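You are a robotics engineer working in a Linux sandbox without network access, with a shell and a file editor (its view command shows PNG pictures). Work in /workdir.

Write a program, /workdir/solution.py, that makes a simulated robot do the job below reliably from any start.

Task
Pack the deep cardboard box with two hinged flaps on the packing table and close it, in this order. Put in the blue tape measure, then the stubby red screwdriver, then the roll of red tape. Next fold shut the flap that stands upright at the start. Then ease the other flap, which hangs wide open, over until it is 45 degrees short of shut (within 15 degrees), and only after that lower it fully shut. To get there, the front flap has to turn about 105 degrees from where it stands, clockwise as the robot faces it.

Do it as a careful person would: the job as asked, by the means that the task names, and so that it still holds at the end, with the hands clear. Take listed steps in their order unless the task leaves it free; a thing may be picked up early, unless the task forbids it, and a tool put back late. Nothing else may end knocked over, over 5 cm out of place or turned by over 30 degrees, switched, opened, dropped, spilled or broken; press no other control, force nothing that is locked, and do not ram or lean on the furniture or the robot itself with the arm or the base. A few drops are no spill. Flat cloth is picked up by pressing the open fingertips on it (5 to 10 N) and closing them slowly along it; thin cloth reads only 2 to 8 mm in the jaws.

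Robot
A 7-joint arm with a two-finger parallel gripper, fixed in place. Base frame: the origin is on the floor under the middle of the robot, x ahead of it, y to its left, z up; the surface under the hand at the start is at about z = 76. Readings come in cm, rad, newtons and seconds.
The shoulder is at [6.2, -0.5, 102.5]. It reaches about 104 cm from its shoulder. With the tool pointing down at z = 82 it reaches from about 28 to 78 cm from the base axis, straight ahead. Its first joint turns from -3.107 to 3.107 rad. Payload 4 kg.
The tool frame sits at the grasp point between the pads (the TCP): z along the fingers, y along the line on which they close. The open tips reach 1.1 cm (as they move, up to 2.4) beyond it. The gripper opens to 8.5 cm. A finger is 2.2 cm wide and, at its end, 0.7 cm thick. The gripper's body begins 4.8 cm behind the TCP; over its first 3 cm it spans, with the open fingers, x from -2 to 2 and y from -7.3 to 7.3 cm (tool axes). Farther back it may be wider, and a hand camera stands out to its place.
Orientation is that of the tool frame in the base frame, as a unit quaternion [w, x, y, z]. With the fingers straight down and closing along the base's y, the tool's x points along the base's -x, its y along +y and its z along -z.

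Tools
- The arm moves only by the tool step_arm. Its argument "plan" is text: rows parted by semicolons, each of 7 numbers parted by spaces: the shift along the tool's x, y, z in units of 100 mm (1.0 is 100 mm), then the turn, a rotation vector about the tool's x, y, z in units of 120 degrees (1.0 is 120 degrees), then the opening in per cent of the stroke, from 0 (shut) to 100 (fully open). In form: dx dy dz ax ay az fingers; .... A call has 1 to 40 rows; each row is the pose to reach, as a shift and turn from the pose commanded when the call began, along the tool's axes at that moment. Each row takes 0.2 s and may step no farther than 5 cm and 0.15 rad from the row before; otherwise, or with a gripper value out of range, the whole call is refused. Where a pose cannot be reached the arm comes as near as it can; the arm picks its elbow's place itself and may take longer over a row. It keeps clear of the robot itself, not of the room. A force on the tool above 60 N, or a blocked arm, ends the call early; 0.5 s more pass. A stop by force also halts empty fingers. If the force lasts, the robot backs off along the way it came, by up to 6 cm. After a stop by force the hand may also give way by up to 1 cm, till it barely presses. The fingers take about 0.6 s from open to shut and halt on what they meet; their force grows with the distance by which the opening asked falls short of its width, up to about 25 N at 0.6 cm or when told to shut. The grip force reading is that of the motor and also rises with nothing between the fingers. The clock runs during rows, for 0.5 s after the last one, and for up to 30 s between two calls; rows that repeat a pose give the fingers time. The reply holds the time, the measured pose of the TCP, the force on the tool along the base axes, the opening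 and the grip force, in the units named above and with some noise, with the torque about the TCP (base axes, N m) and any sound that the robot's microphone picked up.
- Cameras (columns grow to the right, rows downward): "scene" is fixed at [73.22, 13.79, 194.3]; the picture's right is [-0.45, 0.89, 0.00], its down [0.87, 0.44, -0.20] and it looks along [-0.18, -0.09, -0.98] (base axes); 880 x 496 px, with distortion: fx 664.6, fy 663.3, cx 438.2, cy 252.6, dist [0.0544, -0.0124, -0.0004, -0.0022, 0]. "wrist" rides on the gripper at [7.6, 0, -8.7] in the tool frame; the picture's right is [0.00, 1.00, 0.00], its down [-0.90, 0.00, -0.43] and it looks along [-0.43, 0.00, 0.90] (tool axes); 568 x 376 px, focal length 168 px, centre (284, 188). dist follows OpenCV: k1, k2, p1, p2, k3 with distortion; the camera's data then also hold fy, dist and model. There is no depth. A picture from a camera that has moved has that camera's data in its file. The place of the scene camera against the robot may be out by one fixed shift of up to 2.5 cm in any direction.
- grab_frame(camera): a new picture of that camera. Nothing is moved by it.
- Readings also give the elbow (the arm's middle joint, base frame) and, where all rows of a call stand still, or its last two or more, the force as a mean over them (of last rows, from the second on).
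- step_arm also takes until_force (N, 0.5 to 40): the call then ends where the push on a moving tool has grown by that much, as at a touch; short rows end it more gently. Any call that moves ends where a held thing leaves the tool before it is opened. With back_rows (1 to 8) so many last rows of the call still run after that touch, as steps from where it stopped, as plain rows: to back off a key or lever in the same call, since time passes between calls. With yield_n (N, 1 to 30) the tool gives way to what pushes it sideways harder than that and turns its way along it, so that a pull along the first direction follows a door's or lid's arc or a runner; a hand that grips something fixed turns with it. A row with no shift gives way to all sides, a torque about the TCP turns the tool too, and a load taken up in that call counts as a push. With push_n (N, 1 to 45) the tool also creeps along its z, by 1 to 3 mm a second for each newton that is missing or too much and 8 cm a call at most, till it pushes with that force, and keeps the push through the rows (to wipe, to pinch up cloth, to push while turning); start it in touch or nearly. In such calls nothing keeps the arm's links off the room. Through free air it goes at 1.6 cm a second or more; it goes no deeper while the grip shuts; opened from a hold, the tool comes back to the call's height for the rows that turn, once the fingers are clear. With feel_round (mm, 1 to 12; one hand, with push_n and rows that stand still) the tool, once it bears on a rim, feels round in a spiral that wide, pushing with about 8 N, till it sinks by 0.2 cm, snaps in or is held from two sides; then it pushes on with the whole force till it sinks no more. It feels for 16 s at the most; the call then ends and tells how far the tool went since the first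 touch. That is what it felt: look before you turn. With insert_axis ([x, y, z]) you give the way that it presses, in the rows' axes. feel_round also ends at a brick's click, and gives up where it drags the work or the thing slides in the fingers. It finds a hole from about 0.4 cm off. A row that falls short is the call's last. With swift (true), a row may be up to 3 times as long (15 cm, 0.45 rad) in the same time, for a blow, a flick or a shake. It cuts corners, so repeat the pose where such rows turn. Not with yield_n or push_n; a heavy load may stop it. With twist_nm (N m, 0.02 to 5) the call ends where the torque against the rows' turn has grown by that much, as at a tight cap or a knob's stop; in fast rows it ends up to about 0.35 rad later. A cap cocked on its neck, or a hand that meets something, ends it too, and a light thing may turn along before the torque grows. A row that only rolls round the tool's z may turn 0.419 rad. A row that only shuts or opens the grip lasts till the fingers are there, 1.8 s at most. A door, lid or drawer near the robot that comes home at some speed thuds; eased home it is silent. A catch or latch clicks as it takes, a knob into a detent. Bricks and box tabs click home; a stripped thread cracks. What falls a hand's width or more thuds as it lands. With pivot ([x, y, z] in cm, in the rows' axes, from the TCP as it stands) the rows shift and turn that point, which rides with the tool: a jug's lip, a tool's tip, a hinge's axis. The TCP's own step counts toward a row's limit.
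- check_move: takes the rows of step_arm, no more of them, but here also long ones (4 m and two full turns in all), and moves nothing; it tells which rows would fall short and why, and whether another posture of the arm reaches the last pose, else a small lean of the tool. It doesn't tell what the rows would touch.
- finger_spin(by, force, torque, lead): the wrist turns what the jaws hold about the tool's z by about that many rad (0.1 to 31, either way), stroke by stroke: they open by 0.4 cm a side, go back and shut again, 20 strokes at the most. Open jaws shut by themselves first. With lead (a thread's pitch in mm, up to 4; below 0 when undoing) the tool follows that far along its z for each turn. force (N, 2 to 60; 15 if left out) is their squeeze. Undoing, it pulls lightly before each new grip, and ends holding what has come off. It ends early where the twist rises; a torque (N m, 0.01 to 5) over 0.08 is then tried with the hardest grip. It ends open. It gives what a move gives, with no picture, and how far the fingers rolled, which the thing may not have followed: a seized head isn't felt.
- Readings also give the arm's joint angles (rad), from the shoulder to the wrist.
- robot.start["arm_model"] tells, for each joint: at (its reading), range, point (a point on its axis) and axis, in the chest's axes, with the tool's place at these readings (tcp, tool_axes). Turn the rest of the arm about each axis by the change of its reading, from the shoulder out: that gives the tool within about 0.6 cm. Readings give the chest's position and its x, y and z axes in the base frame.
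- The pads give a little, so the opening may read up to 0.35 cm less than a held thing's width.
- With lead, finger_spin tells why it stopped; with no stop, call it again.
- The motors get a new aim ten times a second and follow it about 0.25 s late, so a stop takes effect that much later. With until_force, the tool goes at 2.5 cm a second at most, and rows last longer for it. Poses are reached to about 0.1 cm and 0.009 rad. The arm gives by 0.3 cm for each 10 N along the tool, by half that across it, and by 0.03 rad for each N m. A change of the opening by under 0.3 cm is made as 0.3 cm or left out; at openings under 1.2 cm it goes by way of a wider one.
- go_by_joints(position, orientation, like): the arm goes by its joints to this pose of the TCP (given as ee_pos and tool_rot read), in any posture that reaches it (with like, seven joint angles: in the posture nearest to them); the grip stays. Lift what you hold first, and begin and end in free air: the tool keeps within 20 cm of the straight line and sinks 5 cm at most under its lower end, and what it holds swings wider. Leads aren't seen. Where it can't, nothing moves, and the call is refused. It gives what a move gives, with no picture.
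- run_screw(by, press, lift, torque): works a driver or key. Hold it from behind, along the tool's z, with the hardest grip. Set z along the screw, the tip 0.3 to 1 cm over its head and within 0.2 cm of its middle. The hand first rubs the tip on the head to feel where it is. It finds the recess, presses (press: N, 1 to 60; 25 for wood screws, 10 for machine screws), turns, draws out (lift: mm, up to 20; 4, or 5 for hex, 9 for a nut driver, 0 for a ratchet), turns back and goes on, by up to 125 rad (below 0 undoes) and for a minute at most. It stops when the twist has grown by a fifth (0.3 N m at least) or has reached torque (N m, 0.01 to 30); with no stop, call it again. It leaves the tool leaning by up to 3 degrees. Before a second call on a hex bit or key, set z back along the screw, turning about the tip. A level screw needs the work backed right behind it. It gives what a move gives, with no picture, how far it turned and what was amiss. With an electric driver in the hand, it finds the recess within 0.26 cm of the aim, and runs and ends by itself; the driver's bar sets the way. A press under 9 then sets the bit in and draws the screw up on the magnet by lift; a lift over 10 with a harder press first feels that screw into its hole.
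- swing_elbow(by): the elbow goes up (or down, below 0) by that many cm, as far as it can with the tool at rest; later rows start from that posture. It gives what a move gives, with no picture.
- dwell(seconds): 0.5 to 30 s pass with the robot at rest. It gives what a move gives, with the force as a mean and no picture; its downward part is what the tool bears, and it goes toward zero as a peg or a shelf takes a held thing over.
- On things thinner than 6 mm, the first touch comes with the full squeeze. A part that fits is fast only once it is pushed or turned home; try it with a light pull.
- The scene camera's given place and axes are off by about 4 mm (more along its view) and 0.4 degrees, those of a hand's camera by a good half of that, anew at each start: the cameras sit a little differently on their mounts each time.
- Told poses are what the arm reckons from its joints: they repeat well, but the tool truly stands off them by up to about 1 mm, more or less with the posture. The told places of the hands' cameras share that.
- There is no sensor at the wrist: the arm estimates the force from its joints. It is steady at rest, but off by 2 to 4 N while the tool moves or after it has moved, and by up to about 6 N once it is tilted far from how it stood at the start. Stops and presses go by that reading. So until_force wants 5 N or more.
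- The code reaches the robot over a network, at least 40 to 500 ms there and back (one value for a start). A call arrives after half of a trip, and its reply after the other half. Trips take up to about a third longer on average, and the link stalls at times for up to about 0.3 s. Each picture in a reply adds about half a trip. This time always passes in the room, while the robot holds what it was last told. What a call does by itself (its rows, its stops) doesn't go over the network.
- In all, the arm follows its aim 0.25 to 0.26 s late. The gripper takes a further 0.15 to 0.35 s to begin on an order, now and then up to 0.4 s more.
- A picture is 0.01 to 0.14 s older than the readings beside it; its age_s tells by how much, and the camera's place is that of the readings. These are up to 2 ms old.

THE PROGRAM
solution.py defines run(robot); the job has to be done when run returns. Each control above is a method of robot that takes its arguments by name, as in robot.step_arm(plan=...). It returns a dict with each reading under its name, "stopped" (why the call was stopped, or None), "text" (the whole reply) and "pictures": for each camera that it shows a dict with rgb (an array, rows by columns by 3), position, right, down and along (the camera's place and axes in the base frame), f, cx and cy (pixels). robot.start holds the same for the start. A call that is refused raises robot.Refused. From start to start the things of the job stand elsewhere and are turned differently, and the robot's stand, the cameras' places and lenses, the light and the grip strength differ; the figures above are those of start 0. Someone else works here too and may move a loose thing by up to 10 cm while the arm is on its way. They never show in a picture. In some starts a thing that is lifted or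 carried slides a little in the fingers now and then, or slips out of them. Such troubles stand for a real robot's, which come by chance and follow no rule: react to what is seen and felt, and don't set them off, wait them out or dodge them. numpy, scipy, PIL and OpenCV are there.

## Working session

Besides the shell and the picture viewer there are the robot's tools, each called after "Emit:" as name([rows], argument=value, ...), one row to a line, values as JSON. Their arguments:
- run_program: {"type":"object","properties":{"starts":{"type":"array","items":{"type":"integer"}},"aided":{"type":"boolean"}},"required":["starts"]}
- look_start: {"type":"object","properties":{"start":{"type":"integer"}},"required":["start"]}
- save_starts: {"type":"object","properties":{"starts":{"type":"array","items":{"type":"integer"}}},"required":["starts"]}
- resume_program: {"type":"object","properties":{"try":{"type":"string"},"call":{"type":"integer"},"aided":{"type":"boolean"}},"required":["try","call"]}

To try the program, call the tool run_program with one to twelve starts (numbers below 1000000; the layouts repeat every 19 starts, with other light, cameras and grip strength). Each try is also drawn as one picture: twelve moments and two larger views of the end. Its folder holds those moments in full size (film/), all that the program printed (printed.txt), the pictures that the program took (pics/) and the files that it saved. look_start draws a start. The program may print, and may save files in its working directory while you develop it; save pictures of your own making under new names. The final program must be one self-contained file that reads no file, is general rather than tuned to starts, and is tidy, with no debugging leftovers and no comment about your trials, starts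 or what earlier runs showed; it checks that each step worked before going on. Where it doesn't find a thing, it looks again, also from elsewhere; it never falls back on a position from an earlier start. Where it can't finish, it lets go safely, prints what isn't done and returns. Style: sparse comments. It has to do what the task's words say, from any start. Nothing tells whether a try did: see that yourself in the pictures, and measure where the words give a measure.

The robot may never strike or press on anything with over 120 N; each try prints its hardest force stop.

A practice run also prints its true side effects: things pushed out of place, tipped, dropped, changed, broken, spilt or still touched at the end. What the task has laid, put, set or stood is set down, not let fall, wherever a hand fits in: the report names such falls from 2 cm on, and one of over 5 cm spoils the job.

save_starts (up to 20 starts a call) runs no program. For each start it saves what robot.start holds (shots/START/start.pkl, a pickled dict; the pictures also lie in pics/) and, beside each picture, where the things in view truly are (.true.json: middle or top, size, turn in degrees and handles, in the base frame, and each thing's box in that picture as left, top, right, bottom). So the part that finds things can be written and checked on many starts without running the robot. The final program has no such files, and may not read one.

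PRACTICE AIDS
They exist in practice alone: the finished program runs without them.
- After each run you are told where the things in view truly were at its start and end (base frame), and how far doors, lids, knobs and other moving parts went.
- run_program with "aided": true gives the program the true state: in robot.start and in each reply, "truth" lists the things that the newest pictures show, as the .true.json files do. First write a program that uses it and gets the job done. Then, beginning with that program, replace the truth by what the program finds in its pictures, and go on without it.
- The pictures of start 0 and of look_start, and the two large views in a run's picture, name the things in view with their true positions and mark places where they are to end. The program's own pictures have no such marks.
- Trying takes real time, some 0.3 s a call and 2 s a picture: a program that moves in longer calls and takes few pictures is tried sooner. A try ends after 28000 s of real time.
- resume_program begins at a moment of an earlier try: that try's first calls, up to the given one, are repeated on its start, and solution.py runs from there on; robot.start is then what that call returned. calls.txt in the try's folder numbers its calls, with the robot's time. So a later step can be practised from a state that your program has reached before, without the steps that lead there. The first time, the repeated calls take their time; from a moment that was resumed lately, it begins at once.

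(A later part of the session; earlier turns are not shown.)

View /workdir/runs/015_start22/film.png

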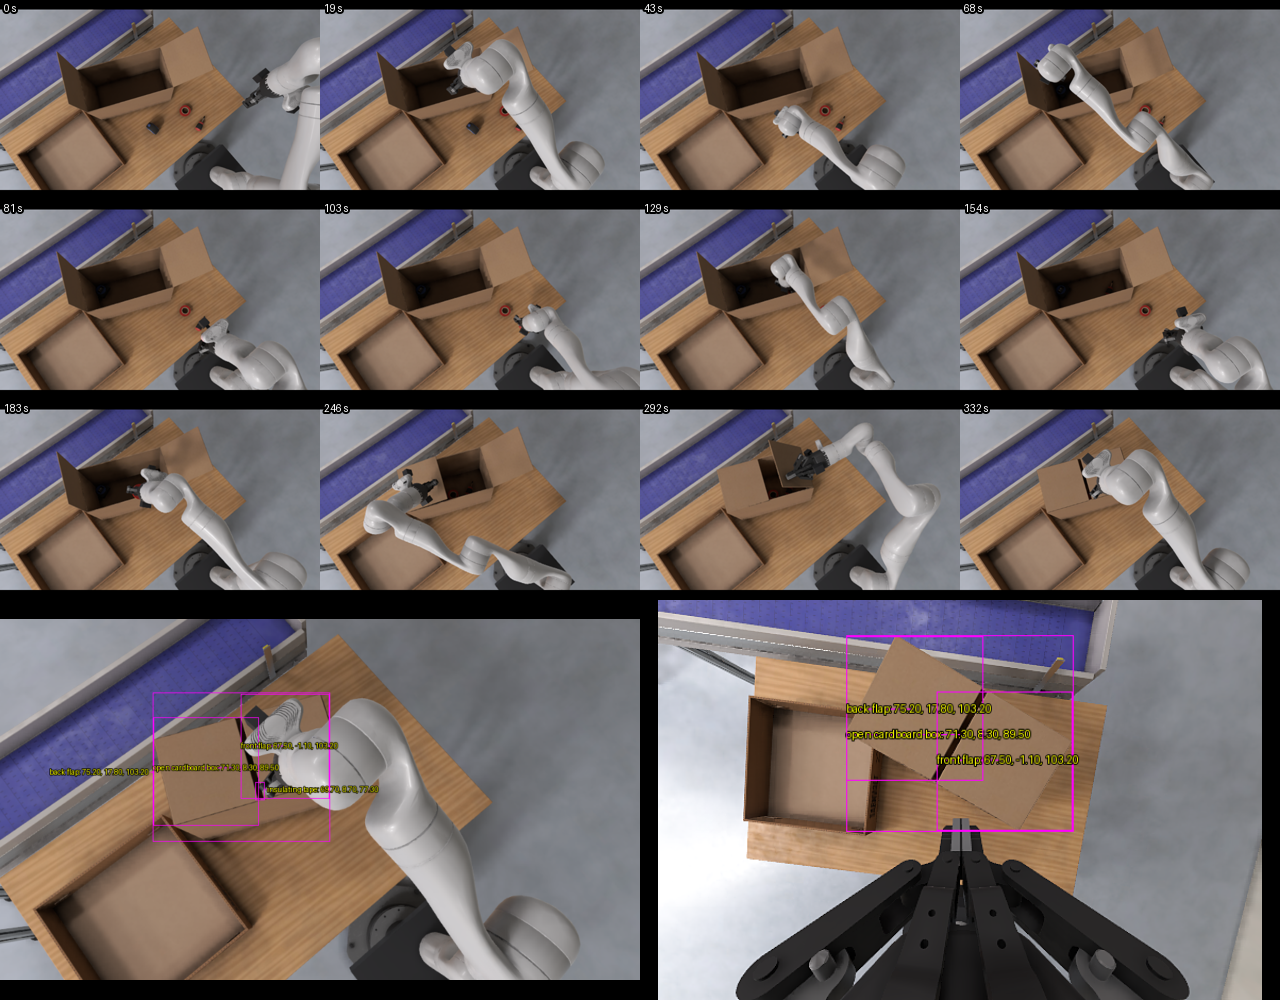

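```bash
cd /workdir/runs; for s in 19 21; do echo == $s; grep -v "go_b.*dq 0.0[0-9] $" 015_start$s/dev.txt | cut -c1-230 | awk '/fold/{exit} {print}'; done
```

```text
== 19
> survey
  #1 picture scene survey
search_box 0.51 err [1.24 0.93] -0.0deg
> find_box
  #4 picture wrist find_box
search_box 0.59 err [ 0.38 -0.24] 0.4deg
  #5 picture scene survey
search_tray [57. 53. 81.]
spot tape measure s0 m0.76 err 0.34 -2deg true [47.8, 12.8, 79.3] tilt 1
spot tape measure NONE true [47.8, 12.8, 79.3] tilt 1
spot screwdriver s0 m0.68 err 4.11 171deg true [33.1, 1.2, 77.6] tilt 0
spot screwdriver NONE true [33.1, 1.2, 77.6] tilt 0
spot roll of tape NONE true [43.0, -16.1, 76.9] tilt 0
spot roll of tape NONE true [43.0, -16.1, 76.9] tilt 0
survey err [ 0.38 -0.24] 0.4deg shift [ 1.4 -0.5  0. ]
> pack:measure
> locate:measure
  #6 picture scene locate:measure
spot tape measure NONE true [47.8, 12.8, 79.3] tilt 1
  #7 picture wrist locate:measure
spot tape measure s0 m0.76 err 0.40 -6deg true [47.8, 12.8, 79.3] tilt 1
> pick_up:measure
> approach:measure
best_path gap 5.17
  #8 step t24.8 [60.41, 8.31, 128.12] F[1.5, 0.9, -0.9] w6.01 g0 
  #12 picture wrist approach:measure
spot tape measure s0 m0.96 err 0.14 2deg true [47.8, 12.8, 79.3] tilt 1
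spot screwdriver NONE true [33.1, 1.2, 77.6] tilt 0
spot roll of tape s0 m0.88 err 0.25 0deg true [43.0, -16.1, 76.9] tilt 0
best_path gap 5.36
  #13 step10 t39.6 [47.91, 12.69, 80.98] F[0.4, 0.7, -0.6] w6.01 g0 
  #14 picture wrist approach:measure
fit_thing at grasp m0.95 moved 0.11
  #15 step t42.2 [47.92, 12.69, 80.96] F[0.2, 1.7, -0.4] w3.20 g25 
best_path gap 2.65
  #16 step t45.3 [47.66, 12.51, 92.0] F[-0.8, 0.8, -4.1] w3.20 g25 
> put_in:measure
  #22 picture wrist put_in:measure
refit_box 0.50 err [-0.56  0.34] 0.3deg
> set_down
  #23 step15 t66.9 [77.98, -0.29, 86.36] F[1.1, 0.7, -1.4] w3.20 g26 
  #24 step6 t72.0 [78.07, -0.63, 81.44] F[0.6, -0.4, -0.6] w3.20 g25 STOP[stopped in row 21: the force on the tool changed by as much as was asked; the commanded pose now lies on the row's line, as far along as the tool got] stopp
  #25 step t73.0 [78.2, -0.55, 82.16] F[0.7, -1.2, -2.3] w3.20 g24 
  #26 step6 t75.4 [78.19, -0.57, 81.44] F[1.2, -0.7, -1.6] w3.20 g25 STOP[stopped in row 7: the force on the tool changed by as much as was asked; the commanded pose now lies on the row's line, as far along as the tool got] stoppe
  #27 step t77.2 [78.21, -0.57, 81.44] F[1.9, -0.3, -0.3] w4.43 g0 
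  #28 step t79.6 [79.46, -0.18, 91.84] F[2.4, -0.1, -0.4] w4.43 g0 
  #29 picture wrist put_in:measure
spot_in_box tape measure s0 m0.70 err 0.28 2deg true [78.3, -0.5, 79.7] tilt 1
  #30 step t84.9 [81.26, -0.12, 112.45] F[0.9, 0.7, -0.7] w4.43 g0 
put_in True
> pack:screwdriver
> locate:screwdriver
  #31 picture scene locate:screwdriver
spot screwdriver NONE true [33.1, 1.2, 77.6] tilt 0
  #32 picture wrist locate:screwdriver
spot screwdriver NONE true [33.1, 1.2, 77.6] tilt 0
  #36 picture scene locate:screwdriver
spot screwdriver s0 m0.83 err 0.57 -4deg true [33.1, 1.2, 77.6] tilt 0
> pick_up:screwdriver
> approach:screwdriver
best_path gap 4.67
  #37 step t96.2 [17.06, -1.09, 117.45] F[1.1, 0.6, -0.7] w6.23 g0 
  #40 picture wrist approach:screwdriver
spot tape measure NONE true [78.3, -0.5, 79.7] tilt 1
spot screwdriver s0 m0.92 err 0.09 -3deg true [33.1, 1.2, 77.6] tilt 0
spot roll of tape NONE true [43.0, -16.1, 76.9] tilt 0
best_path gap 4.65
  #41 step10 t109.8 [32.4, -1.01, 78.79] F[-0.1, 1.0, -1.5] w6.23 g0 
  #42 picture wrist approach:screwdriver
fit_thing at grasp m0.95 moved 0.05
  #43 step t112.3 [32.42, -1.01, 78.82] F[-0.2, 0.5, -1.0] w3.60 g25 
best_path gap 2.63
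  #44 step t115.1 [32.36, -0.83, 88.27] F[1.4, 0.4, -1.8] w0.00 g20 STOP[stopped in row 9: the held thing left the tool; the commanded pose is now the measured one] stopped in row 9: the held thing left the tool; the commanded pos
  #45 step t116.2 [32.28, -0.95, 89.69] F[0.5, 2.0, -2.3] w0.00 g20 
> put_in:screwdriver
put_in False
> let_go
> locate:screwdriver
  #46 picture scene locate:screwdriver
spot screwdriver NONE true [29.8, 3.2, 77.0] tilt 154
  #47 picture wrist locate:screwdriver
spot screwdriver s0 m0.87 err 0.16 -1deg true [29.8, 3.2, 77.0] tilt 154
> pick_up:screwdriver
> approach:screwdriver
best_path gap 4.64
  #48 step t119.8 [32.3, -0.91, 89.73] F[0.6, 2.0, -2.0] w6.23 g0 
  #49 go_b t122.9 [27.72, -1.1, 93.15] F[1.5, 0.1, 0.2] w6.23 g0 dq 0.19 
  #50 go_by_joints REFUSED it found no way there; nothing moved
  #52 go_by_joints REFUSED it found no way there; nothing moved
  #54 go_by_joints REFUSED it found no way there; nothing moved
  #55 step t128.4 [27.06, -3.01, 96.18] F[0.0, -0.1, 0.1] w6.23 g0 
  #56 go_by_joints REFUSED it found no way there; nothing moved
  #57 go_by_joints REFUSED it found no way there; nothing moved
  #58 go_by_joints REFUSED it found no way there; nothing moved
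  #59 step t130.8 [26.18, -2.93, 96.61] F[0.5, -0.8, -0.4] w6.23 g0 
  #60 go_by_joints REFUSED it found no way there; nothing moved
  #61 step t132.8 [25.6, -2.72, 97.15] F[0.3, 0.4, -1.4] w6.23 g0 
  #62 go_by_joints REFUSED it found no way there; nothing moved
  #63 go_by_joints REFUSED it found no way there; nothing moved
  #64 step t135.1 [25.24, -2.44, 97.85] F[-0.1, 0.3, -1.0] w6.23 g0 
  #65 go_by_joints REFUSED it found no way there; nothing moved
  #66 step t137.6 [25.43, -2.02, 98.64] F[0.0, -1.2, -0.2] w6.23 g0 
  #68 go_b t143.4 [27.72, 0.12, 101.75] F[1.4, 0.0, 0.8] w6.23 g0 dq 0.12 
travel dev 0.09
  #71 picture wrist approach:screwdriver
spot tape measure NONE true [78.3, -0.5, 79.7] tilt 1
spot screwdriver s0 m0.89 err 0.06 -1deg true [29.8, 3.2, 77.0] tilt 154
spot roll of tape s0 m0.93 err 0.16 0deg true [43.0, -16.1, 76.9] tilt 0
best_path gap 4.64
  #72 step10 t154.8 [28.27, 1.62, 78.82] F[1.2, 0.1, 0.4] w6.23 g0 
  #73 picture wrist approach:screwdriver
fit_thing at grasp m0.87 moved 0.00
  #74 step t157.3 [28.28, 1.62, 78.86] F[1.1, 0.2, 0.2] w3.56 g25 
best_path gap 2.66
  #75 step t160.5 [28.64, 1.99, 89.74] F[0.4, -1.1, -1.2] w3.56 g25 
> put_in:screwdriver
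  #79 go_b t169.7 [38.32, -1.93, 109.73] F[0.3, 0.9, -1.7] w3.56 g25 dq 0.11 
  #84 picture wrist put_in:screwdriver
refit_box 0.36 err [0.57 0.36] 0.6deg
> set_down
  #85 step15 t191.7 [69.33, 20.76, 84.24] F[2.1, 2.4, -0.1] w3.56 g25 
  #86 step6 t196.7 [68.87, 21.28, 79.24] F[-0.2, 0.4, -0.8] w3.56 g24 STOP[stopped in row 21: the force on the tool changed by as much as was asked; the commanded pose now lies on the row's line, as far along as the tool got] stop
  #87 step t197.7 [68.95, 21.09, 80.01] F[0.8, 0.2, -1.8] w3.56 g25 
  #88 step6 t199.9 [68.95, 21.19, 79.25] F[0.1, 0.8, -0.2] w3.56 g24 STOP[stopped in row 7: the force on the tool changed by as much as was asked; the commanded pose now lies on the row's line, as far along as the tool got] stoppe
  #89 step t201.8 [68.95, 21.19, 79.25] F[0.4, 0.6, -0.5] w4.75 g0 
  #90 step t204.4 [71.23, 20.2, 89.8] F[0.4, -0.3, -0.5] w4.75 g0 
  #91 picture wrist put_in:screwdriver
spot_in_box screwdriver s0 m0.86 err 0.23 -3deg true [70.8, 20.1, 77.3] tilt 154
  #92 step t208.9 [75.51, 21.3, 111.08] F[-0.1, -0.4, -0.7] w4.75 g0 
put_in True
> pack:tape
> locate:tape
  #93 picture scene locate:tape
spot roll of tape s0 m0.93 err 0.45 0deg true [43.0, -16.1, 76.9] tilt 0
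> pick_up:tape
> approach:tape
best_path gap 5.00
  #94 step t211.7 [75.53, 21.27, 111.08] F[-0.4, -0.4, -0.5] w8.53 g0 
  #100 picture wrist approach:tape
spot tape measure NONE true [78.3, -0.5, 79.7] tilt 1
spot screwdriver NONE true [70.8, 20.1, 77.3] tilt 154
spot roll of tape s0 m0.95 err 0.20 0deg true [43.0, -16.1, 76.9] tilt 0
best_path gap 5.00
  #101 step10 t227.8 [42.79, -16.07, 78.17] F[2.4, 0.7, -0.6] w8.53 g0 
  #102 picture wrist approach:tape
fit_thing at grasp m0.95 moved 0.05
  #103 step t230.7 [42.81, -16.08, 78.22] F[2.1, 1.4, 2.4] w6.19 g25 
best_path gap 2.70
  #104 step t233.9 [42.56, -15.97, 89.2] F[1.6, 0.5, -2.6] w6.19 g25 
> put_in:tape
  #110 picture wrist put_in:tape
refit_box 0.48 err [0.07 0.26] 0.0deg
> set_down
  #111 step15 t256.3 [74.81, 9.69, 83.72] F[0.4, 0.6, -0.3] w6.05 g22 
  #112 step6 t261.6 [74.89, 9.72, 78.34] F[0.5, 0.1, 1.7] w6.01 g21 STOP[stopped in row 22: the force on the tool changed by as much as was asked; the commanded pose now lies on the row's line, as far along as the tool got] stoppe
  #113 step t262.6 [74.79, 9.66, 79.0] F[0.2, 2.2, -1.7] w6.01 g21 
  #114 step6 t265.0 [74.86, 9.71, 78.34] F[-0.8, 2.0, -0.2] w6.01 g20 STOP[stopped in row 7: the force on the tool changed by as much as was asked; the commanded pose now lies on the row's line, as far along as the tool got] stopp
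  #115 step t266.8 [74.7, 9.7, 78.31] F[0.1, 1.4, -0.8] w7.24 g0 
  #116 step t269.4 [76.91, 8.01, 89.31] F[1.1, 1.2, -1.3] w7.24 g0 
  #117 picture wrist put_in:tape
spot_in_box roll of tape s0 m0.90 err 0.45 0deg true [74.8, 9.6, 77.3] tilt 0
  #118 step t274.0 [81.42, 5.37, 110.77] F[0.1, 1.9, -0.1] w7.24 g0 
put_in True
== 21
> survey
  #1 picture scene survey
search_box 0.64 err [ 0.83 -1.04] -0.1deg
> find_box
  #4 picture wrist find_box
search_box 0.54 err [ 0.5  -0.58] 0.3deg
  #5 picture scene survey
search_tray [70. 62. 81.]
spot tape measure NONE true [53.2, 27.3, 79.3] tilt 1
spot tape measure NONE true [53.2, 27.3, 79.3] tilt 1
spot screwdriver s0 m0.69 err 3.88 -179deg true [44.1, 13.8, 77.6] tilt 0
spot screwdriver NONE true [44.1, 13.8, 77.6] tilt 0
spot roll of tape s0 m0.91 err 0.45 0deg true [51.5, 2.3, 76.9] tilt 0
spot roll of tape s0 m0.93 err 0.64 0deg true [51.5, 2.3, 76.9] tilt 0
survey err [ 0.5  -0.58] 0.3deg shift [-0.3 -0.5  0. ]
> pack:measure
> locate:measure
  #6 picture scene locate:measure
spot tape measure NONE true [53.2, 27.3, 79.3] tilt 1
  #7 picture wrist locate:measure
spot tape measure NONE true [53.2, 27.3, 79.3] tilt 1
  #9 picture scene locate:measure
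spot tape measure NONE true [53.2, 27.3, 79.3] tilt 1
  #10 picture wrist locate:measure
spot tape measure NONE true [53.2, 27.3, 79.3] tilt 1
  #13 picture scene locate:measure
spot tape measure s0 m0.73 err 0.50 -3deg true [53.2, 27.3, 79.3] tilt 1
> pick_up:measure
> approach:measure
best_path gap 2.21
  #14 step t32.3 [30.18, 0.07, 117.53] F[-0.9, -0.4, 1.7] w6.05 g0 
  #20 picture wrist approach:measure
spot tape measure s0 m0.95 err 0.52 2deg true [53.2, 27.3, 79.3] tilt 1
spot screwdriver s0 m0.75 err 0.41 -1deg true [44.1, 13.8, 77.6] tilt 0
spot roll of tape s0 m0.86 err 0.60 0deg true [51.5, 2.3, 76.9] tilt 0
best_path gap 2.27
  #21 step10 t48.0 [52.82, 27.74, 81.14] F[0.3, -0.3, 2.3] w6.05 g0 
  #22 picture wrist approach:measure
fit_thing at grasp m0.94 moved 0.00
  #23 step t50.6 [52.84, 27.76, 81.29] F[-0.6, 0.2, 2.7] w3.20 g32 
best_path gap 2.69
  #24 step t53.7 [51.4, 27.66, 92.06] F[1.0, 0.5, -1.5] w3.20 g32 
> put_in:measure
  #30 picture wrist put_in:measure
refit_box 0.52 err [-0.07 -0.05] 0.2deg
> set_down
  #31 step15 t76.5 [77.08, -2.79, 86.7] F[0.5, -0.8, -1.0] w3.20 g32 
  #32 step6 t81.0 [77.08, -3.41, 82.38] F[0.3, -1.4, -0.9] w3.20 g32 STOP[stopped in row 19: the force on the tool changed by as much as was asked; the commanded pose now lies on the row's line, as far along as the tool got] stopp
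  #33 step t82.0 [77.14, -3.31, 83.29] F[-1.7, 0.2, -2.2] w3.20 g32 
  #34 step6 t84.1 [77.13, -3.44, 82.38] F[-1.2, 0.4, 0.7] w3.20 g32 STOP[stopped in row 7: the force on the tool changed by as much as was asked; the commanded pose now lies on the row's line, as far along as the tool got] stopped
  #35 step t85.8 [77.13, -3.43, 82.39] F[-0.4, -0.3, 1.9] w4.45 g0 
  #36 step t88.3 [78.45, -3.55, 92.11] F[-1.8, -0.8, -1.2] w4.45 g0 
  #37 picture wrist put_in:measure
spot_in_box tape measure s0 m0.70 err 0.00 5deg true [76.7, -3.9, 79.7] tilt 1
  #38 step t93.4 [81.11, -3.62, 112.82] F[-0.1, -1.0, -0.2] w4.45 g0 
put_in True
> pack:screwdriver
> locate:screwdriver
  #39 picture scene locate:screwdriver
spot screwdriver NONE true [44.1, 13.8, 77.6] tilt 0
  #40 picture wrist locate:screwdriver
spot screwdriver NONE true [44.1, 13.8, 77.6] tilt 0
  #44 picture scene locate:screwdriver
spot screwdriver s0 m0.81 err 0.51 -3deg true [44.1, 13.8, 77.6] tilt 0
> pick_up:screwdriver
> approach:screwdriver
best_path gap 4.75
  #45 step t103.4 [30.12, 9.19, 117.45] F[0.5, 0.1, -1.4] w6.24 g0 
  #48 picture wrist approach:screwdriver
spot tape measure s0 m0.69 err 44.89 -151deg true [76.7, -3.9, 79.7] tilt 1
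spot screwdriver s0 m0.89 err 0.40 -2deg true [44.1, 13.8, 77.6] tilt 0
spot roll of tape s0 m0.93 err 0.27 0deg true [51.5, 2.3, 76.9] tilt 0
best_path gap 2.26
  #49 step10 t115.3 [42.49, 14.81, 78.76] F[1.0, 0.5, -0.1] w6.24 g0 
  #50 picture wrist approach:screwdriver
fit_thing at grasp m0.91 moved 0.22
  #51 step t117.7 [42.47, 14.79, 78.77] F[0.4, 0.0, 0.1] w3.55 g32 
best_path gap 2.50
  #52 step t120.3 [42.4, 14.79, 86.79] F[-0.4, -1.4, 1.8] w2.43 g1 STOP[stopped in row 8: the held thing left the tool; the commanded pose is now the measured one] stopped in row 8: the held thing left the tool; the commanded pose
  #53 step t121.6 [42.1, 14.8, 89.73] F[-0.2, 0.0, -1.0] w0.00 g24 
> put_in:screwdriver
put_in False
> let_go
> locate:screwdriver
  #54 picture scene locate:screwdriver
spot screwdriver s0 m0.73 err 0.53 -0deg true [45.0, 10.1, 76.9] tilt 166
> pick_up:screwdriver
> approach:screwdriver
best_path gap 4.31
  #55 step t124.4 [42.12, 14.82, 89.7] F[-0.2, 0.1, -1.0] w6.24 g0 
  #57 picture wrist approach:screwdriver
spot tape measure NONE true [76.7, -3.9, 79.7] tilt 1
spot screwdriver s0 m0.89 err 0.42 0deg true [45.0, 10.1, 76.9] tilt 166
spot roll of tape s0 m0.96 err 0.36 0deg true [51.5, 2.3, 76.9] tilt 0
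best_path gap 4.40
  #58 step10 t134.2 [43.07, 10.14, 78.73] F[0.3, 0.1, -0.2] w6.24 g0 
  #59 picture wrist approach:screwdriver
fit_thing at grasp m0.91 moved 0.20
  #60 step t136.5 [43.08, 10.16, 78.73] F[0.3, -0.1, 0.1] w3.52 g32 
best_path gap 2.56
  #61 step t139.6 [42.64, 10.11, 89.73] F[-1.9, 1.1, -0.2] w3.52 g32 
> put_in:screwdriver
  #66 go_b t148.3 [69.18, 14.08, 111.85] F[-0.4, -1.8, 1.2] w0.00 g26 dq 0.21 STOP[the held thing left the tool; the commanded pose is now the measured one] heard: thud | stopped: the held thing left the tool; the commanded pose i
travel FAILED
put_in False
> let_go
> locate:screwdriver
  #67 picture scene locate:screwdriver
spot screwdriver NONE true [74.3, 9.3, 78.1] tilt 42
  #68 picture wrist locate:screwdriver
spot screwdriver NONE true [74.3, 9.3, 78.1] tilt 42
  #70 picture scene locate:screwdriver
spot screwdriver NONE true [74.3, 9.3, 78.1] tilt 42
  #71 picture wrist locate:screwdriver
spot screwdriver NONE true [74.3, 9.3, 78.1] tilt 42
  #73 picture scene locate:screwdriver
spot screwdriver NONE true [74.3, 9.3, 78.1] tilt 42
  #74 picture wrist locate:screwdriver
spot screwdriver NONE true [74.3, 9.3, 78.1] tilt 42
  #77 picture scene locate:screwdriver
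spot screwdriver NONE true [74.3, 9.3, 78.1] tilt 42
  #78 picture wrist locate:screwdriver
spot screwdriver NONE true [74.3, 9.3, 78.1] tilt 42
  #81 picture scene locate:screwdriver
spot screwdriver NONE true [74.3, 9.3, 78.1] tilt 42
  #82 picture wrist locate:screwdriver
spot screwdriver NONE true [74.3, 9.3, 78.1] tilt 42
  #86 picture scene locate:screwdriver
spot screwdriver NONE true [74.3, 9.3, 78.1] tilt 42
  #87 picture wrist locate:screwdriver
spot screwdriver NONE true [74.3, 9.3, 78.1] tilt 42
  #90 picture scene locate:screwdriver
spot screwdriver NONE true [74.3, 9.3, 78.1] tilt 42
  #91 picture wrist locate:screwdriver
spot screwdriver NONE true [74.3, 9.3, 78.1] tilt 42
  #93 picture scene locate:screwdriver
spot screwdriver NONE true [74.3, 9.3, 78.1] tilt 42
  #94 picture wrist locate:screwdriver
spot screwdriver NONE true [74.3, 9.3, 78.1] tilt 42
  #97 go_b t194.3 [12.15, 40.45, 117.52] F[-0.5, -0.9, 1.5] w0.00 g26 dq 0.26 
travel dev 0.26
  #98 picture scene locate:screwdriver
spot screwdriver NONE true [74.3, 9.3, 78.1] tilt 42
  #99 picture wrist locate:screwdriver
spot screwdriver NONE true [74.3, 9.3, 78.1] tilt 42
  #100 go_b t198.7 [37.0, 26.76, 117.49] F[-0.2, -0.7, -0.7] w0.00 g26 dq 0.26 
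  #101 go_b t201.9 [46.94, 0.08, 117.49] F[0.8, 0.0, 0.5] w0.00 g26 dq 0.52 
  #102 go_b t205.8 [37.07, -26.71, 117.43] F[-0.1, 0.7, 0.1] w0.00 g25 dq 0.79 
  #103 go_b t210.2 [12.17, -40.46, 117.47] F[1.2, -0.8, -0.4] w0.00 g26 dq 1.05 
travel dev 1.05
  #104 picture scene locate:screwdriver
spot screwdriver NONE true [74.3, 9.3, 78.1] tilt 42
  #105 picture wrist locate:screwdriver
spot screwdriver NONE true [74.3, 9.3, 78.1] tilt 42
> fell_in:screwdriver
  #108 picture wrist fell_in:screwdriver
spot_in_box screwdriver s0 m0.79 err 0.52 -4deg true [74.3, 9.3, 78.1] tilt 42
fell_in True
> pack:tape
> locate:tape
  #109 picture scene locate:tape
spot roll of tape NONE true [51.5, 2.3, 76.9] tilt 0
  #110 picture wrist locate:tape
spot roll of tape s0 m0.94 err 0.22 0deg true [51.5, 2.3, 76.9] tilt 0
> pick_up:tape
> approach:tape
best_path gap 3.62
  #111 step t223.3 [69.72, 0.3, 112.2] F[-1.6, 0.2, 0.9] w8.51 g0 
  #116 picture wrist approach:tape
spot tape measure NONE true [76.7, -3.9, 79.7] tilt 1
spot screwdriver NONE true [74.3, 9.3, 78.1] tilt 42
spot roll of tape s0 m0.96 err 0.36 0deg true [51.5, 2.3, 76.9] tilt 0
best_path gap 3.25
  #117 step10 t240.5 [51.89, 2.35, 78.24] F[-0.3, -0.7, -0.6] w8.51 g0 
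  #118 picture wrist approach:tape
fit_thing at grasp m0.96 moved 0.05
  #119 step t243.1 [51.97, 2.4, 78.24] F[0.9, -1.3, 0.5] w6.21 g32 
best_path gap 1.70
  #120 step t246.2 [51.64, 2.4, 89.2] F[0.6, -0.3, -0.1] w6.21 g32 
> put_in:tape
  #125 picture wrist put_in:tape
refit_box 0.55 err [-0.55 -0.17] 0.3deg
> set_down
  #126 step15 t267.9 [73.66, 3.09, 83.82] F[0.8, -0.1, 1.1] w6.11 g30 
  #127 step6 t272.8 [73.28, 2.78, 78.92] F[0.1, 0.5, 0.2] w6.11 g29 STOP[stopped in row 21: the force on the tool changed by as much as was asked; the commanded pose now lies on the row's line, as far along as the tool got] stoppe
  #128 step t273.8 [73.2, 2.74, 79.68] F[0.1, -0.4, 0.8] w6.11 g30 
  #129 step6 t276.0 [73.22, 2.72, 78.86] F[-2.0, -0.3, 0.0] w6.11 g30 STOP[stopped in row 7: the force on the tool changed by as much as was asked; the commanded pose now lies on the row's line, as far along as the tool got] stopp
  #130 step t277.8 [73.16, 2.72, 78.85] F[-0.3, 0.8, -0.9] w7.33 g0 
  #131 step t280.2 [74.52, 2.98, 89.18] F[-0.4, -0.2, 1.1] w7.33 g0 
  #132 picture wrist put_in:tape
spot_in_box roll of tape s0 m0.82 err 0.10 0deg true [72.6, 2.3, 77.3] tilt 0
  #133 step t284.6 [77.78, 2.79, 110.8] F[-1.2, -0.7, 0.5] w7.33 g0 
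put_in True
```

```bash
cd /workdir/runs; for s in 24; do echo == $s; cat 015_start$s/dev.txt | cut -c1-200 ; done | head -330
```

```text
== 24
> survey
  #1 picture scene survey
search_box 0.55 err [ 0.2  -1.36] -0.2deg
> find_box
  #2 go_b t6.1 [45.25, 12.38, 125.54] F[-2.0, 1.1, -0.7] w8.51 g0 dq 0.05 
  #3 go_b t10.3 [54.76, -6.04, 128.21] F[-1.5, -1.2, -1.7] w8.51 g0 dq 0.03 
  #4 picture wrist find_box
search_box 0.55 err [0.38 0.19] 0.3deg
  #5 picture scene survey
search_tray none
spot tape measure NONE true [78.7, 20.8, 79.3] tilt 1
spot tape measure s0 m0.86 err 0.65 5deg true [78.7, 20.8, 79.3] tilt 1
spot screwdriver NONE true [47.8, 10.3, 77.6] tilt 0
spot screwdriver s0 m0.86 err 0.89 -1deg true [47.8, 10.3, 77.6] tilt 0
spot roll of tape s0 m0.91 err 0.43 0deg true [33.7, 4.8, 76.9] tilt 0
spot roll of tape NONE true [33.7, 4.8, 76.9] tilt 0
survey err [0.38 0.19] 0.3deg shift [ 1.6 -0.1  0. ]
> pack:measure
> locate:measure
  #6 picture scene locate:measure
spot tape measure s0 m0.86 err 0.65 5deg true [78.7, 20.8, 79.3] tilt 1
> pick_up:measure
> approach:measure
best_path gap 2.20
  #7 step t19.9 [54.78, -6.03, 128.18] F[-1.5, -1.2, -1.7] w6.00 g0 
  #8 go_b t22.6 [57.41, 15.88, 130.04] F[-0.3, -0.8, -1.7] w6.04 g0 dq 0.01 
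  #9 go_b t24.4 [61.27, 26.49, 118.5] F[-1.3, 0.0, -1.8] w6.00 g0 dq 0.03 
  #10 go_b t26.9 [74.13, 24.61, 97.33] F[-1.2, -0.3, -1.7] w6.00 g0 dq 0.02 
  #11 go_b t27.9 [77.09, 21.47, 92.08] F[-1.7, -2.6, -2.1] w6.04 g0 dq 0.04 
  #12 picture wrist approach:measure
spot tape measure s0 m0.93 err 0.40 -2deg true [78.7, 20.8, 79.3] tilt 1
spot screwdriver NONE true [47.8, 10.3, 77.6] tilt 0
spot roll of tape NONE true [33.7, 4.8, 76.9] tilt 0
best_path gap 2.14
  #13 step10 t34.5 [78.26, 20.72, 81.37] F[-0.9, 0.4, -2.8] w6.00 g0 
  #14 picture wrist approach:measure
fit_thing at grasp m0.95 moved 0.11
  #15 step t36.8 [78.22, 20.72, 81.53] F[0.5, -1.0, -0.3] w3.19 g42 
best_path gap 2.74
  #16 step t39.6 [76.55, 21.45, 92.04] F[-1.2, 0.1, -5.0] w3.19 g42 
> put_in:measure
  #17 go_b t42.3 [79.18, 31.7, 116.75] F[-0.5, 0.7, -4.9] w3.19 g42 dq 0.12 
  #18 go_b t45.1 [75.75, 15.24, 131.97] F[-0.1, 0.2, -4.9] w3.19 g42 dq 0.03 
  #19 go_by_joints REFUSED it found no way there; nothing moved
  #20 go_b t47.6 [74.19, 5.81, 129.39] F[-0.9, 1.3, -4.1] w3.19 g42 dq 0.05 
  #21 go_b t50.2 [70.68, -3.11, 126.62] F[0.3, 0.3, -3.7] w3.19 g42 dq 0.01 
  #22 go_b t51.6 [74.23, 3.39, 113.1] F[-1.5, -1.3, -3.4] w3.19 g42 dq 0.04 
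  #23 picture wrist put_in:measure
refit_box 0.43 err [-0.83  0.16] 0.5deg
> set_down
  #24 step15 t63.4 [68.6, 3.17, 86.98] F[-2.2, 0.7, -5.1] w3.19 g41 
  #25 step6 t67.6 [67.91, 3.04, 82.83] F[-1.1, -0.1, -5.9] w3.19 g41 STOP[stopped in row 18: the force on the tool changed by as much as was asked; the commanded pose now lies on the row's line, as fa
  #26 step t68.4 [67.95, 3.07, 83.53] F[-1.4, -0.1, -6.5] w3.19 g42 
  #27 step6 t70.4 [67.9, 3.05, 82.84] F[-0.4, 1.4, -5.2] w3.19 g42 STOP[stopped in row 7: the force on the tool changed by as much as was asked; the commanded pose now lies on the row's line, as far a
  #28 step t72.7 [67.78, 3.05, 82.81] F[-1.0, 1.4, -3.2] w4.45 g1 
  #29 step t75.2 [70.08, 2.96, 92.34] F[-1.4, -0.5, -2.5] w4.45 g0 
  #30 picture wrist put_in:measure
spot_in_box tape measure NONE true [67.1, 3.1, 79.7] tilt 1
  #31 step t79.4 [74.38, 3.26, 113.0] F[-0.6, 0.3, -2.0] w4.45 g0 
put_in False
> let_go
> locate:measure
  #32 picture scene locate:measure
spot tape measure NONE true [67.1, 3.1, 79.7] tilt 1
  #33 picture wrist locate:measure
spot tape measure NONE true [67.1, 3.1, 79.7] tilt 1
  #34 go_b t85.4 [64.6, 2.14, 116.89] F[-2.2, 1.9, -0.9] w4.45 g0 dq 0.01 
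  #35 go_b t89.6 [52.94, 1.72, 117.41] F[-0.8, -0.3, -1.1] w4.45 g0 dq 0.05 
  #36 picture scene locate:measure
spot tape measure NONE true [67.1, 3.1, 79.7] tilt 1
  #37 picture wrist locate:measure
spot tape measure NONE true [67.1, 3.1, 79.7] tilt 1
  #38 go_b t92.6 [55.55, -6.09, 117.48] F[-0.1, -0.8, -0.9] w4.45 g0 dq 0.04 
  #39 picture scene locate:measure
spot tape measure NONE true [67.1, 3.1, 79.7] tilt 1
  #40 picture wrist locate:measure
spot tape measure NONE true [67.1, 3.1, 79.7] tilt 1
  #41 go_b t95.7 [42.79, -2.24, 119.45] F[-0.6, 0.4, -0.8] w4.45 g0 dq 0.02 
  #42 go_b t97.2 [30.16, 0.04, 117.48] F[-2.0, 0.4, -0.9] w4.45 g0 dq 0.01 
  #43 picture scene locate:measure
spot tape measure NONE true [67.1, 3.1, 79.7] tilt 1
  #44 picture wrist locate:measure
spot tape measure NONE true [67.1, 3.1, 79.7] tilt 1
  #45 go_b t101.0 [32.76, 11.41, 117.71] F[-1.7, -1.6, -0.3] w4.45 g0 dq 0.02 
  #46 go_b t102.8 [29.46, 24.65, 117.42] F[-0.2, 0.7, -1.1] w4.45 g0 dq 0.01 
  #47 picture scene locate:measure
spot tape measure NONE true [67.1, 3.1, 79.7] tilt 1
  #48 picture wrist locate:measure
spot tape measure NONE true [67.1, 3.1, 79.7] tilt 1
  #49 go_b t107.2 [39.0, 8.42, 117.4] F[-2.1, 0.3, -1.9] w4.45 g0 dq 0.01 
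  #50 go_b t109.5 [38.54, -10.31, 117.41] F[-2.5, 2.9, -0.7] w4.45 g0 dq 0.04 
  #51 go_b t111.9 [28.25, -26.1, 117.44] F[-2.3, -1.0, -2.5] w4.45 g0 dq 0.01 
  #52 picture scene locate:measure
spot tape measure NONE true [67.1, 3.1, 79.7] tilt 1
  #53 picture wrist locate:measure
spot tape measure NONE true [67.1, 3.1, 79.7] tilt 1
  #54 go_b t115.1 [34.69, -22.03, 118.09] F[-0.8, -0.3, -0.6] w4.45 g0 dq 0.14 
  #55 go_b t116.9 [43.68, -11.43, 120.23] F[-2.2, -0.6, -0.8] w4.45 g0 dq 0.11 
  #56 go_b t119.0 [49.11, -2.69, 114.8] F[-0.1, -1.0, -0.2] w4.45 g0 dq 0.03 
  #57 go_b t120.4 [52.05, 3.62, 116.63] F[-2.4, -1.2, -1.7] w4.45 g0 dq 0.00 
  #58 go_b t122.1 [51.86, 20.08, 116.79] F[-3.0, -1.4, 1.7] w4.45 g0 dq 0.00 
  #59 go_b t123.3 [55.82, 23.54, 117.59] F[-0.3, -0.8, -1.7] w4.45 g0 dq 0.01 
  #60 picture scene locate:measure
spot tape measure NONE true [67.1, 3.1, 79.7] tilt 1
  #61 picture wrist locate:measure
spot tape measure NONE true [67.1, 3.1, 79.7] tilt 1
  #62 go_b t127.3 [51.54, 7.95, 119.1] F[-0.3, -0.3, -0.9] w4.45 g0 dq 0.02 
  #63 go_b t129.5 [57.0, -1.52, 116.4] F[-1.5, -0.2, -1.0] w4.45 g0 dq 0.02 
  #64 go_b t131.1 [56.17, -19.77, 117.5] F[-3.0, -0.1, -2.3] w4.45 g0 dq 0.02 
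  #65 picture scene locate:measure
spot tape measure NONE true [67.1, 3.1, 79.7] tilt 1
  #66 picture wrist locate:measure
spot tape measure s0 m0.69 err 67.90 130deg true [67.1, 3.1, 79.7] tilt 1
> pick_up:measure
> approach:measure
best_path gap 6.17
  #67 step t134.8 [56.2, -19.69, 117.5] F[-2.8, -0.3, -2.3] w6.04 g0 
  #68 go_b t136.7 [57.75, -32.77, 114.52] F[-1.1, -1.0, -1.5] w6.04 g0 dq 0.04 
  #69 go_b t138.3 [47.92, -56.62, 106.93] F[-2.2, 0.5, -2.8] w6.04 g0 dq 0.02 
  #70 go_b t140.1 [53.93, -61.34, 97.67] F[-0.5, -0.3, 0.6] w6.04 g0 dq 0.04 
  #71 go_b t141.3 [54.41, -62.89, 91.61] F[0.4, 1.6, 0.1] w6.04 g0 dq 0.09 
travel dev 0.09
  #72 picture wrist approach:measure
spot tape measure NONE true [67.1, 3.1, 79.7] tilt 1
spot screwdriver NONE true [47.8, 10.3, 77.6] tilt 0
spot roll of tape NONE true [33.7, 4.8, 76.9] tilt 0
> locate:measure
  #73 picture scene locate:measure
spot tape measure NONE true [67.1, 3.1, 79.7] tilt 1
  #74 picture wrist locate:measure
spot tape measure NONE true [67.1, 3.1, 79.7] tilt 1
  #75 go_b t149.5 [49.05, -52.94, 116.96] F[-2.8, 0.4, -0.2] w6.04 g0 dq 0.03 
  #76 picture scene locate:measure
spot tape measure NONE true [67.1, 3.1, 79.7] tilt 1
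  #77 picture wrist locate:measure
spot tape measure NONE true [67.1, 3.1, 79.7] tilt 1
  #78 go_b t153.8 [58.31, -30.22, 118.82] F[-1.4, 1.1, 1.7] w6.04 g0 dq 0.01 
  #79 go_b t155.8 [55.53, -6.04, 117.44] F[0.9, -0.7, -2.1] w6.04 g0 dq 0.02 
  #80 picture scene locate:measure
spot tape measure NONE true [67.1, 3.1, 79.7] tilt 1
  #81 picture wrist locate:measure
spot tape measure NONE true [67.1, 3.1, 79.7] tilt 1
  #82 go_b t158.9 [42.88, -2.29, 119.43] F[-0.6, 1.2, -2.8] w6.04 g0 dq 0.03 
  #83 go_b t160.4 [30.15, 0.0, 117.5] F[0.2, 1.1, -2.7] w6.04 g0 dq 0.01 
  #84 picture scene locate:measure
spot tape measure NONE true [67.1, 3.1, 79.7] tilt 1
  #85 picture wrist locate:measure
spot tape measure NONE true [67.1, 3.1, 79.7] tilt 1
  #86 go_b t164.3 [32.75, 11.43, 117.73] F[0.8, -3.0, -0.6] w6.04 g0 dq 0.02 
  #87 go_b t166.2 [29.49, 24.65, 117.46] F[-1.1, -0.5, -2.3] w6.04 g0 dq 0.01 
  #88 picture scene locate:measure
spot tape measure NONE true [67.1, 3.1, 79.7] tilt 1
  #89 picture wrist locate:measure
spot tape measure NONE true [67.1, 3.1, 79.7] tilt 1
  #90 go_b t170.6 [39.01, 8.41, 117.38] F[0.8, 0.1, -1.4] w6.04 g0 dq 0.02 
  #91 go_b t173.0 [38.57, -10.36, 117.39] F[-0.9, 1.5, -0.9] w6.04 g0 dq 0.02 
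  #92 go_b t175.3 [28.29, -26.08, 117.46] F[-0.7, -0.1, -1.2] w6.04 g0 dq 0.02 
  #93 picture scene locate:measure
spot tape measure NONE true [67.1, 3.1, 79.7] tilt 1
  #94 picture wrist locate:measure
spot tape measure NONE true [67.1, 3.1, 79.7] tilt 1
  #95 go_b t179.1 [40.84, -18.96, 121.12] F[-1.7, 0.3, -2.2] w6.04 g0 dq 0.02 
  #96 go_b t181.0 [49.53, -10.47, 121.3] F[-1.2, 1.3, 0.7] w6.04 g0 dq 0.00 
  #97 go_b t182.7 [52.28, -0.84, 118.32] F[-2.9, 0.8, -0.8] w6.04 g0 dq 0.01 
  #98 go_b t184.5 [52.35, 14.73, 119.55] F[0.1, 0.2, -2.3] w6.04 g0 dq 0.01 
  #99 go_b t185.9 [55.83, 23.87, 117.74] F[-2.6, -1.1, -1.0] w6.04 g0 dq 0.01 
  #100 picture scene locate:measure
spot tape measure NONE true [67.1, 3.1, 79.7] tilt 1
  #101 picture wrist locate:measure
spot tape measure NONE true [67.1, 3.1, 79.7] tilt 1
  #102 go_b t189.5 [54.07, 19.52, 119.79] F[-0.5, -0.2, -2.5] w6.04 g0 dq 0.02 
  #103 go_b t191.1 [51.04, 0.87, 117.54] F[-0.2, -0.7, -1.2] w6.04 g0 dq 0.04 
  #104 go_b t193.0 [56.09, -7.4, 116.03] F[-1.2, -1.1, -0.6] w6.04 g0 dq 0.01 
  #105 go_b t194.9 [56.21, -19.61, 117.5] F[-0.7, -0.9, 0.2] w6.04 g0 dq 0.02 
  #106 picture scene locate:measure
spot tape measure NONE true [67.1, 3.1, 79.7] tilt 1
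  #107 picture wrist locate:measure
spot tape measure NONE true [67.1, 3.1, 79.7] tilt 1
  #108 go_b t198.8 [50.01, -7.89, 119.49] F[-1.5, -0.5, -2.4] w6.04 g0 dq 0.06 
  #109 go_b t201.3 [47.3, 13.92, 117.98] F[-2.2, -0.3, -0.8] w6.04 g0 dq 0.02 
  #110 go_b t203.3 [37.19, 28.11, 115.25] F[0.8, -1.0, -0.9] w6.04 g0 dq 0.02 
  #111 go_b t205.2 [22.06, 37.69, 116.42] F[-0.2, -0.8, 0.1] w6.04 g0 dq 0.08 
  #112 go_b t207.1 [12.19, 40.46, 117.51] F[-2.7, 0.0, -0.5] w6.04 g0 dq 0.17 
travel dev 0.17
  #113 picture scene locate:measure
spot tape measure NONE true [67.1, 3.1, 79.7] tilt 1
  #114 picture wrist locate:measure
spot tape measure NONE true [67.1, 3.1, 79.7] tilt 1
  #115 go_b t212.0 [37.04, 26.73, 117.46] F[-1.6, -0.9, -1.5] w6.04 g0 dq 0.27 
  #116 go_b t215.2 [46.91, 0.01, 117.47] F[-0.7, 1.5, -0.4] w6.04 g0 dq 0.55 
  #117 go_b t219.0 [37.04, -26.68, 117.44] F[-0.5, 0.1, -1.7] w6.04 g0 dq 0.83 
  #118 go_b t223.5 [12.17, -40.47, 117.48] F[-2.4, -0.3, -1.2] w6.04 g0 dq 1.12 
travel dev 1.12
  #119 picture scene locate:measure
spot tape measure NONE true [67.1, 3.1, 79.7] tilt 1
  #120 picture wrist locate:measure
spot tape measure NONE true [67.1, 3.1, 79.7] tilt 1
> fell_in:measure
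  #121 go_b t227.6 [38.8, -31.97, 114.95] F[-1.6, -1.1, -1.0] w6.04 g0 dq 0.01 
  #122 go_b t229.9 [55.84, -8.23, 110.44] F[-2.1, -1.3, -1.3] w6.04 g0 dq 0.02 
  #123 picture wrist fell_in:measure
spot_in_box tape measure s0 m0.62 err 0.14 -8deg true [67.1, 3.1, 79.7] tilt 1
fell_in True
> pack:screwdriver
> locate:screwdriver
  #124 picture scene locate:screwdriver
spot screwdriver s0 m0.87 err 0.89 -1deg true [47.8, 10.3, 77.6] tilt 0
> pick_up:screwdriver
> approach:screwdriver
best_path gap 2.87
  #125 step t232.3 [55.84, -8.2, 110.45] F[-2.1, -1.2, -1.4] w6.31 g0 
  #126 go_b t233.6 [52.78, -4.31, 106.46] F[-2.5, 0.6, -0.7] w6.31 g0 dq 0.02 
  #127 go_b t235.9 [45.01, 2.37, 96.26] F[-1.8, -0.8, -3.1] w6.31 g0 dq 0.02 
  #128 go_b t237.3 [46.4, 8.7, 89.74] F[0.0, -0.6, -1.0] w6.31 g0 dq 0.01 
  #129 picture wrist approach:screwdriver
spot tape measure NONE true [67.1, 3.1, 79.7] tilt 1
spot screwdriver s0 m0.90 err 0.35 -3deg true [47.8, 10.3, 77.6] tilt 0
spot roll of tape s0 m0.94 err 0.32 0deg true [33.7, 4.8, 76.9] tilt 0
best_path gap 3.46
  #130 step10 t244.5 [45.96, 8.78, 78.74] F[-0.9, -0.6, -1.0] w6.31 g0 
  #131 picture wrist approach:screwdriver
fit_thing at grasp m0.91 moved 0.22
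  #132 step t246.5 [45.92, 8.78, 78.75] F[-1.3, -0.6, -0.7] w3.57 g42 
best_path gap 2.53
  #133 step t249.5 [45.56, 8.62, 89.73] F[-2.4, 0.9, -3.1] w3.50 g42 
> put_in:screwdriver
  #134 go_b t250.7 [44.53, 6.06, 92.07] F[-1.6, -0.4, -3.8] w3.50 g42 dq 0.01 
  #135 go_b t252.2 [49.46, -0.26, 106.16] F[-2.7, 0.0, -2.8] w3.50 g42 dq 0.01 
  #136 go_b t254.1 [62.31, -8.81, 110.57] F[-2.3, -0.7, -1.3] w3.50 g41 dq 0.01 
  #137 go_b t256.4 [74.04, -20.23, 110.83] F[-1.8, -0.5, -1.9] w3.50 g41 dq 0.01 
  #138 picture wrist put_in:screwdriver
refit_box 0.52 err [ 0.48 -0.33] 0.1deg
> set_down
  #139 step15 t268.4 [68.71, -17.04, 84.15] F[-1.3, -1.6, -1.4] w3.50 g42 
  #140 step6 t273.3 [68.69, -17.07, 79.12] F[-1.1, 0.1, -2.5] w3.50 g42 STOP[stopped in row 21: the force on the tool changed by as much as was asked; the commanded pose now lies on the row's line, as
  #141 step t274.1 [68.75, -17.1, 79.98] F[0.6, -0.4, -3.4] w3.50 g42 
  #142 step6 t276.1 [68.72, -17.08, 79.16] F[-0.4, -1.0, -2.0] w3.50 g42 STOP[stopped in row 7: the force on the tool changed by as much as was asked; the commanded pose now lies on the row's line, as
  #143 step t277.7 [68.72, -17.08, 79.16] F[-0.3, -1.1, -2.4] w4.75 g0 
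  #144 step t280.1 [69.84, -17.82, 89.75] F[-3.2, -0.3, -1.7] w4.71 g0 
  #145 picture wrist put_in:screwdriver
spot_in_box screwdriver s0 m0.87 err 0.28 1deg true [70.7, -18.3, 78.0] tilt 22
  #146 step t284.0 [74.03, -20.28, 110.78] F[-1.8, -0.4, -3.4] w4.71 g0 
put_in True
> pack:tape
> locate:tape
  #147 picture scene locate:tape
spot roll of tape s0 m0.94 err 0.80 0deg true [33.7, 4.8, 76.9] tilt 0
> pick_up:tape
> approach:tape
best_path gap 5.00
  #148 step t286.2 [74.05, -20.31, 110.88] F[-3.5, -1.4, -2.7] w8.51 g0 
  #149 go_b t287.5 [71.34, -16.6, 111.45] F[-1.1, 0.2, -1.3] w8.51 g0 dq 0.00 
  #150 go_b t289.3 [60.85, -9.45, 113.25] F[-1.0, -0.5, -0.2] w8.51 g0 dq 0.00 
  #151 go_b t291.1 [49.93, -5.76, 104.25] F[-1.4, 0.5, -2.4] w8.51 g0 dq 0.01 
  #152 go_b t292.8 [42.24, 1.97, 97.69] F[-0.4, 0.2, -1.9] w8.51 g0 dq 0.07 
  #153 go_b t294.0 [34.13, 4.67, 89.14] F[-1.6, -0.4, -2.7] w8.51 g0 dq 0.06 
  #154 picture wrist approach:tape
spot tape measure NONE true [67.1, 3.1, 79.7] tilt 1
spot screwdriver NONE true [70.7, -18.3, 78.0] tilt 22
spot roll of tape s0 m0.96 err 0.30 0deg true [33.7, 4.8, 76.9] tilt 0
best_path gap 4.99
  #155 step10 t300.6 [33.74, 4.5, 78.17] F[-0.7, -0.2, -3.3] w8.51 g0 
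  #156 picture wrist approach:tape
fit_thing at grasp m0.94 moved 0.18
  #157 step t302.6 [33.73, 4.51, 78.18] F[-0.6, -0.2, -3.1] w6.19 g42 
best_path gap 2.72
  #158 step t305.4 [33.4, 4.41, 89.25] F[-1.5, 0.7, -1.8] w6.19 g41 
> put_in:tape
  #159 go_b t307.6 [46.34, 0.25, 104.65] F[-1.7, 0.6, -1.8] w6.19 g41 dq 0.02 
  #160 go_b t309.9 [66.08, -6.95, 114.38] F[-2.4, 0.1, -0.2] w6.19 g41 dq 0.02 
  #161 go_b t311.6 [70.79, -9.93, 110.5] F[-0.2, -0.2, -0.5] w6.19 g42 dq 0.02 
  #162 go_b t312.9 [75.24, -12.19, 110.95] F[-2.4, 0.2, -1.2] w6.19 g42 dq 0.01 
  #163 picture wrist put_in:tape
refit_box 0.48 err [ 0.66 -0.28] 0.1deg
> set_down
  #164 step15 t325.5 [68.56, -7.87, 83.58] F[-0.4, -1.4, -2.3] w6.19 g42 
  #165 step6 t330.3 [68.51, -7.83, 78.58] F[-2.1, -2.8, -0.6] w6.19 g42 STOP[stopped in row 21: the force on the tool changed by as much as was asked; the commanded pose now lies on the row's line, as
  #166 step t331.2 [68.55, -7.78, 79.32] F[-0.8, -1.2, -2.5] w6.19 g42 
  #167 step6 t333.2 [68.58, -7.8, 78.61] F[-0.3, -0.3, -2.2] w6.19 g41 STOP[stopped in row 7: the force on the tool changed by as much as was asked; the commanded pose now lies on the row's line, as f
  #168 step t334.8 [68.58, -7.79, 78.6] F[-0.2, -0.5, -2.4] w7.37 g0 
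  #169 step t337.2 [70.16, -9.9, 89.33] F[-1.5, -0.1, -2.6] w7.37 g0 
  #170 picture wrist put_in:tape
spot_in_box roll of tape s0 m0.92 err 0.32 0deg true [68.6, -7.7, 77.3] tilt 0
  #171 step t341.3 [75.3, -12.21, 110.89] F[-0.8, 0.3, -1.8] w7.37 g0 
put_in True
> fold (-1, 0, 5)
  #172 step t343.5 [75.27, -12.19, 110.94] F[-0.7, 1.0, -1.9] w0.00 g33 
best_path gap 2.44
  #173 go_b t346.8 [73.42, -4.23, 118.88] F[-0.1, -1.4, 1.6] w0.00 g34 dq 0.02 
  #174 go_b t348.3 [70.65, -0.85, 120.75] F[-0.1, 0.0, 0.9] w0.00 g34 dq 0.00 
  #175 go_b t351.1 [67.27, 12.4, 130.44] F[-2.2, 0.8, 0.6] w0.00 g34 dq 0.08 
  #176 go_b t352.3 [63.97, 19.88, 125.16] F[0.2, 0.8, -0.6] w0.00 g33 dq 0.05 
  #177 step t359.7 [66.46, -2.88, 108.51] F[-2.6, 1.1, -1.7] w0.00 g34 
  #178 step t363.9 [66.36, -3.25, 106.06] F[-1.5, 1.6, -1.2] w0.00 g34 
  #179 step t365.7 [67.11, -0.37, 112.65] F[-0.7, -0.6, 0.6] w0.00 g34 
> measure_flap
> find_box
  #180 go_b t368.8 [56.37, -6.2, 128.18] F[-1.9, 0.2, -1.9] w0.00 g34 dq 0.03 
  #181 picture wrist find_box
search_box 0.59 err [0.5  0.06] -0.1deg
  #182 picture scene measure_flap
flap_angle 0 true [0.3, 150.8]
> fold (1, 45, 10)
  #183 step t372.3 [56.39, -6.15, 128.17] F[-0.8, 0.5, -1.6] w0.00 g33 
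best_path gap 2.26
  #184 go_b t374.9 [54.3, -15.39, 125.73] F[-2.2, -0.3, -0.5] w0.00 g34 dq 0.06 
  #185 go_b t377.8 [54.33, -30.93, 114.93] F[-1.8, -1.6, -3.2] w0.00 g33 dq 0.03 
  #186 go_b t379.4 [52.59, -38.03, 111.87] F[-1.2, 1.7, -1.4] w0.00 g34 dq 0.03 
  #187 go_b t382.1 [51.54, -40.83, 114.48] F[-0.4, 0.6, 2.6] w0.00 g34 dq 0.04 
  #188 go_by_joints REFUSED it found no way there; nothing moved
  #189 go_by_joints REFUSED it found no way there; nothing moved
  #190 go_b t383.4 [53.44, -42.82, 114.1] F[-0.9, -2.7, 0.6] w0.00 g34 dq 0.03 
  #191 go_b t384.4 [54.76, -45.02, 113.63] F[0.4, -0.8, 2.4] w0.00 g34 dq 0.05 
  #192 go_by_joints REFUSED it found no way there; nothing moved
  #193 go_b t385.6 [55.66, -47.65, 113.03] F[0.3, -0.5, 1.8] w0.00 g34 dq 0.06 
  #194 go_b t386.9 [56.06, -50.33, 112.1] F[3.2, 0.9, 3.8] w0.00 g34 dq 0.02 
  #195 go_b t388.2 [62.78, -47.53, 104.31] F[0.5, -0.4, 3.8] w0.00 g34 dq 0.01 
  #196 step t396.6 [65.6, -21.05, 117.43] F[-1.2, -3.1, 0.6] w0.00 g34 
  #197 step t401.0 [66.02, -19.01, 115.95] F[1.1, -3.1, -0.9] w0.00 g34 
  #198 step t402.6 [65.09, -24.85, 118.65] F[0.5, -2.9, -0.8] w0.00 g34 
> measure_flap
> find_box
  #199 go_b t404.4 [60.31, -14.01, 125.26] F[1.2, -2.2, 0.6] w0.00 g34 dq 0.00 
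  #200 go_b t406.9 [56.09, -6.56, 126.94] F[0.4, -2.2, -2.3] w0.00 g34 dq 0.04 
  #201 go_b t408.4 [56.25, -6.23, 128.2] F[-1.7, -1.1, -1.3] w0.00 g34 dq 0.01 
  #202 picture wrist find_box
search_box 0.54 err [0.46 0.01] 0.1deg
  #203 picture scene measure_flap
flap_angle 46 true [0.0, 46.9]
```

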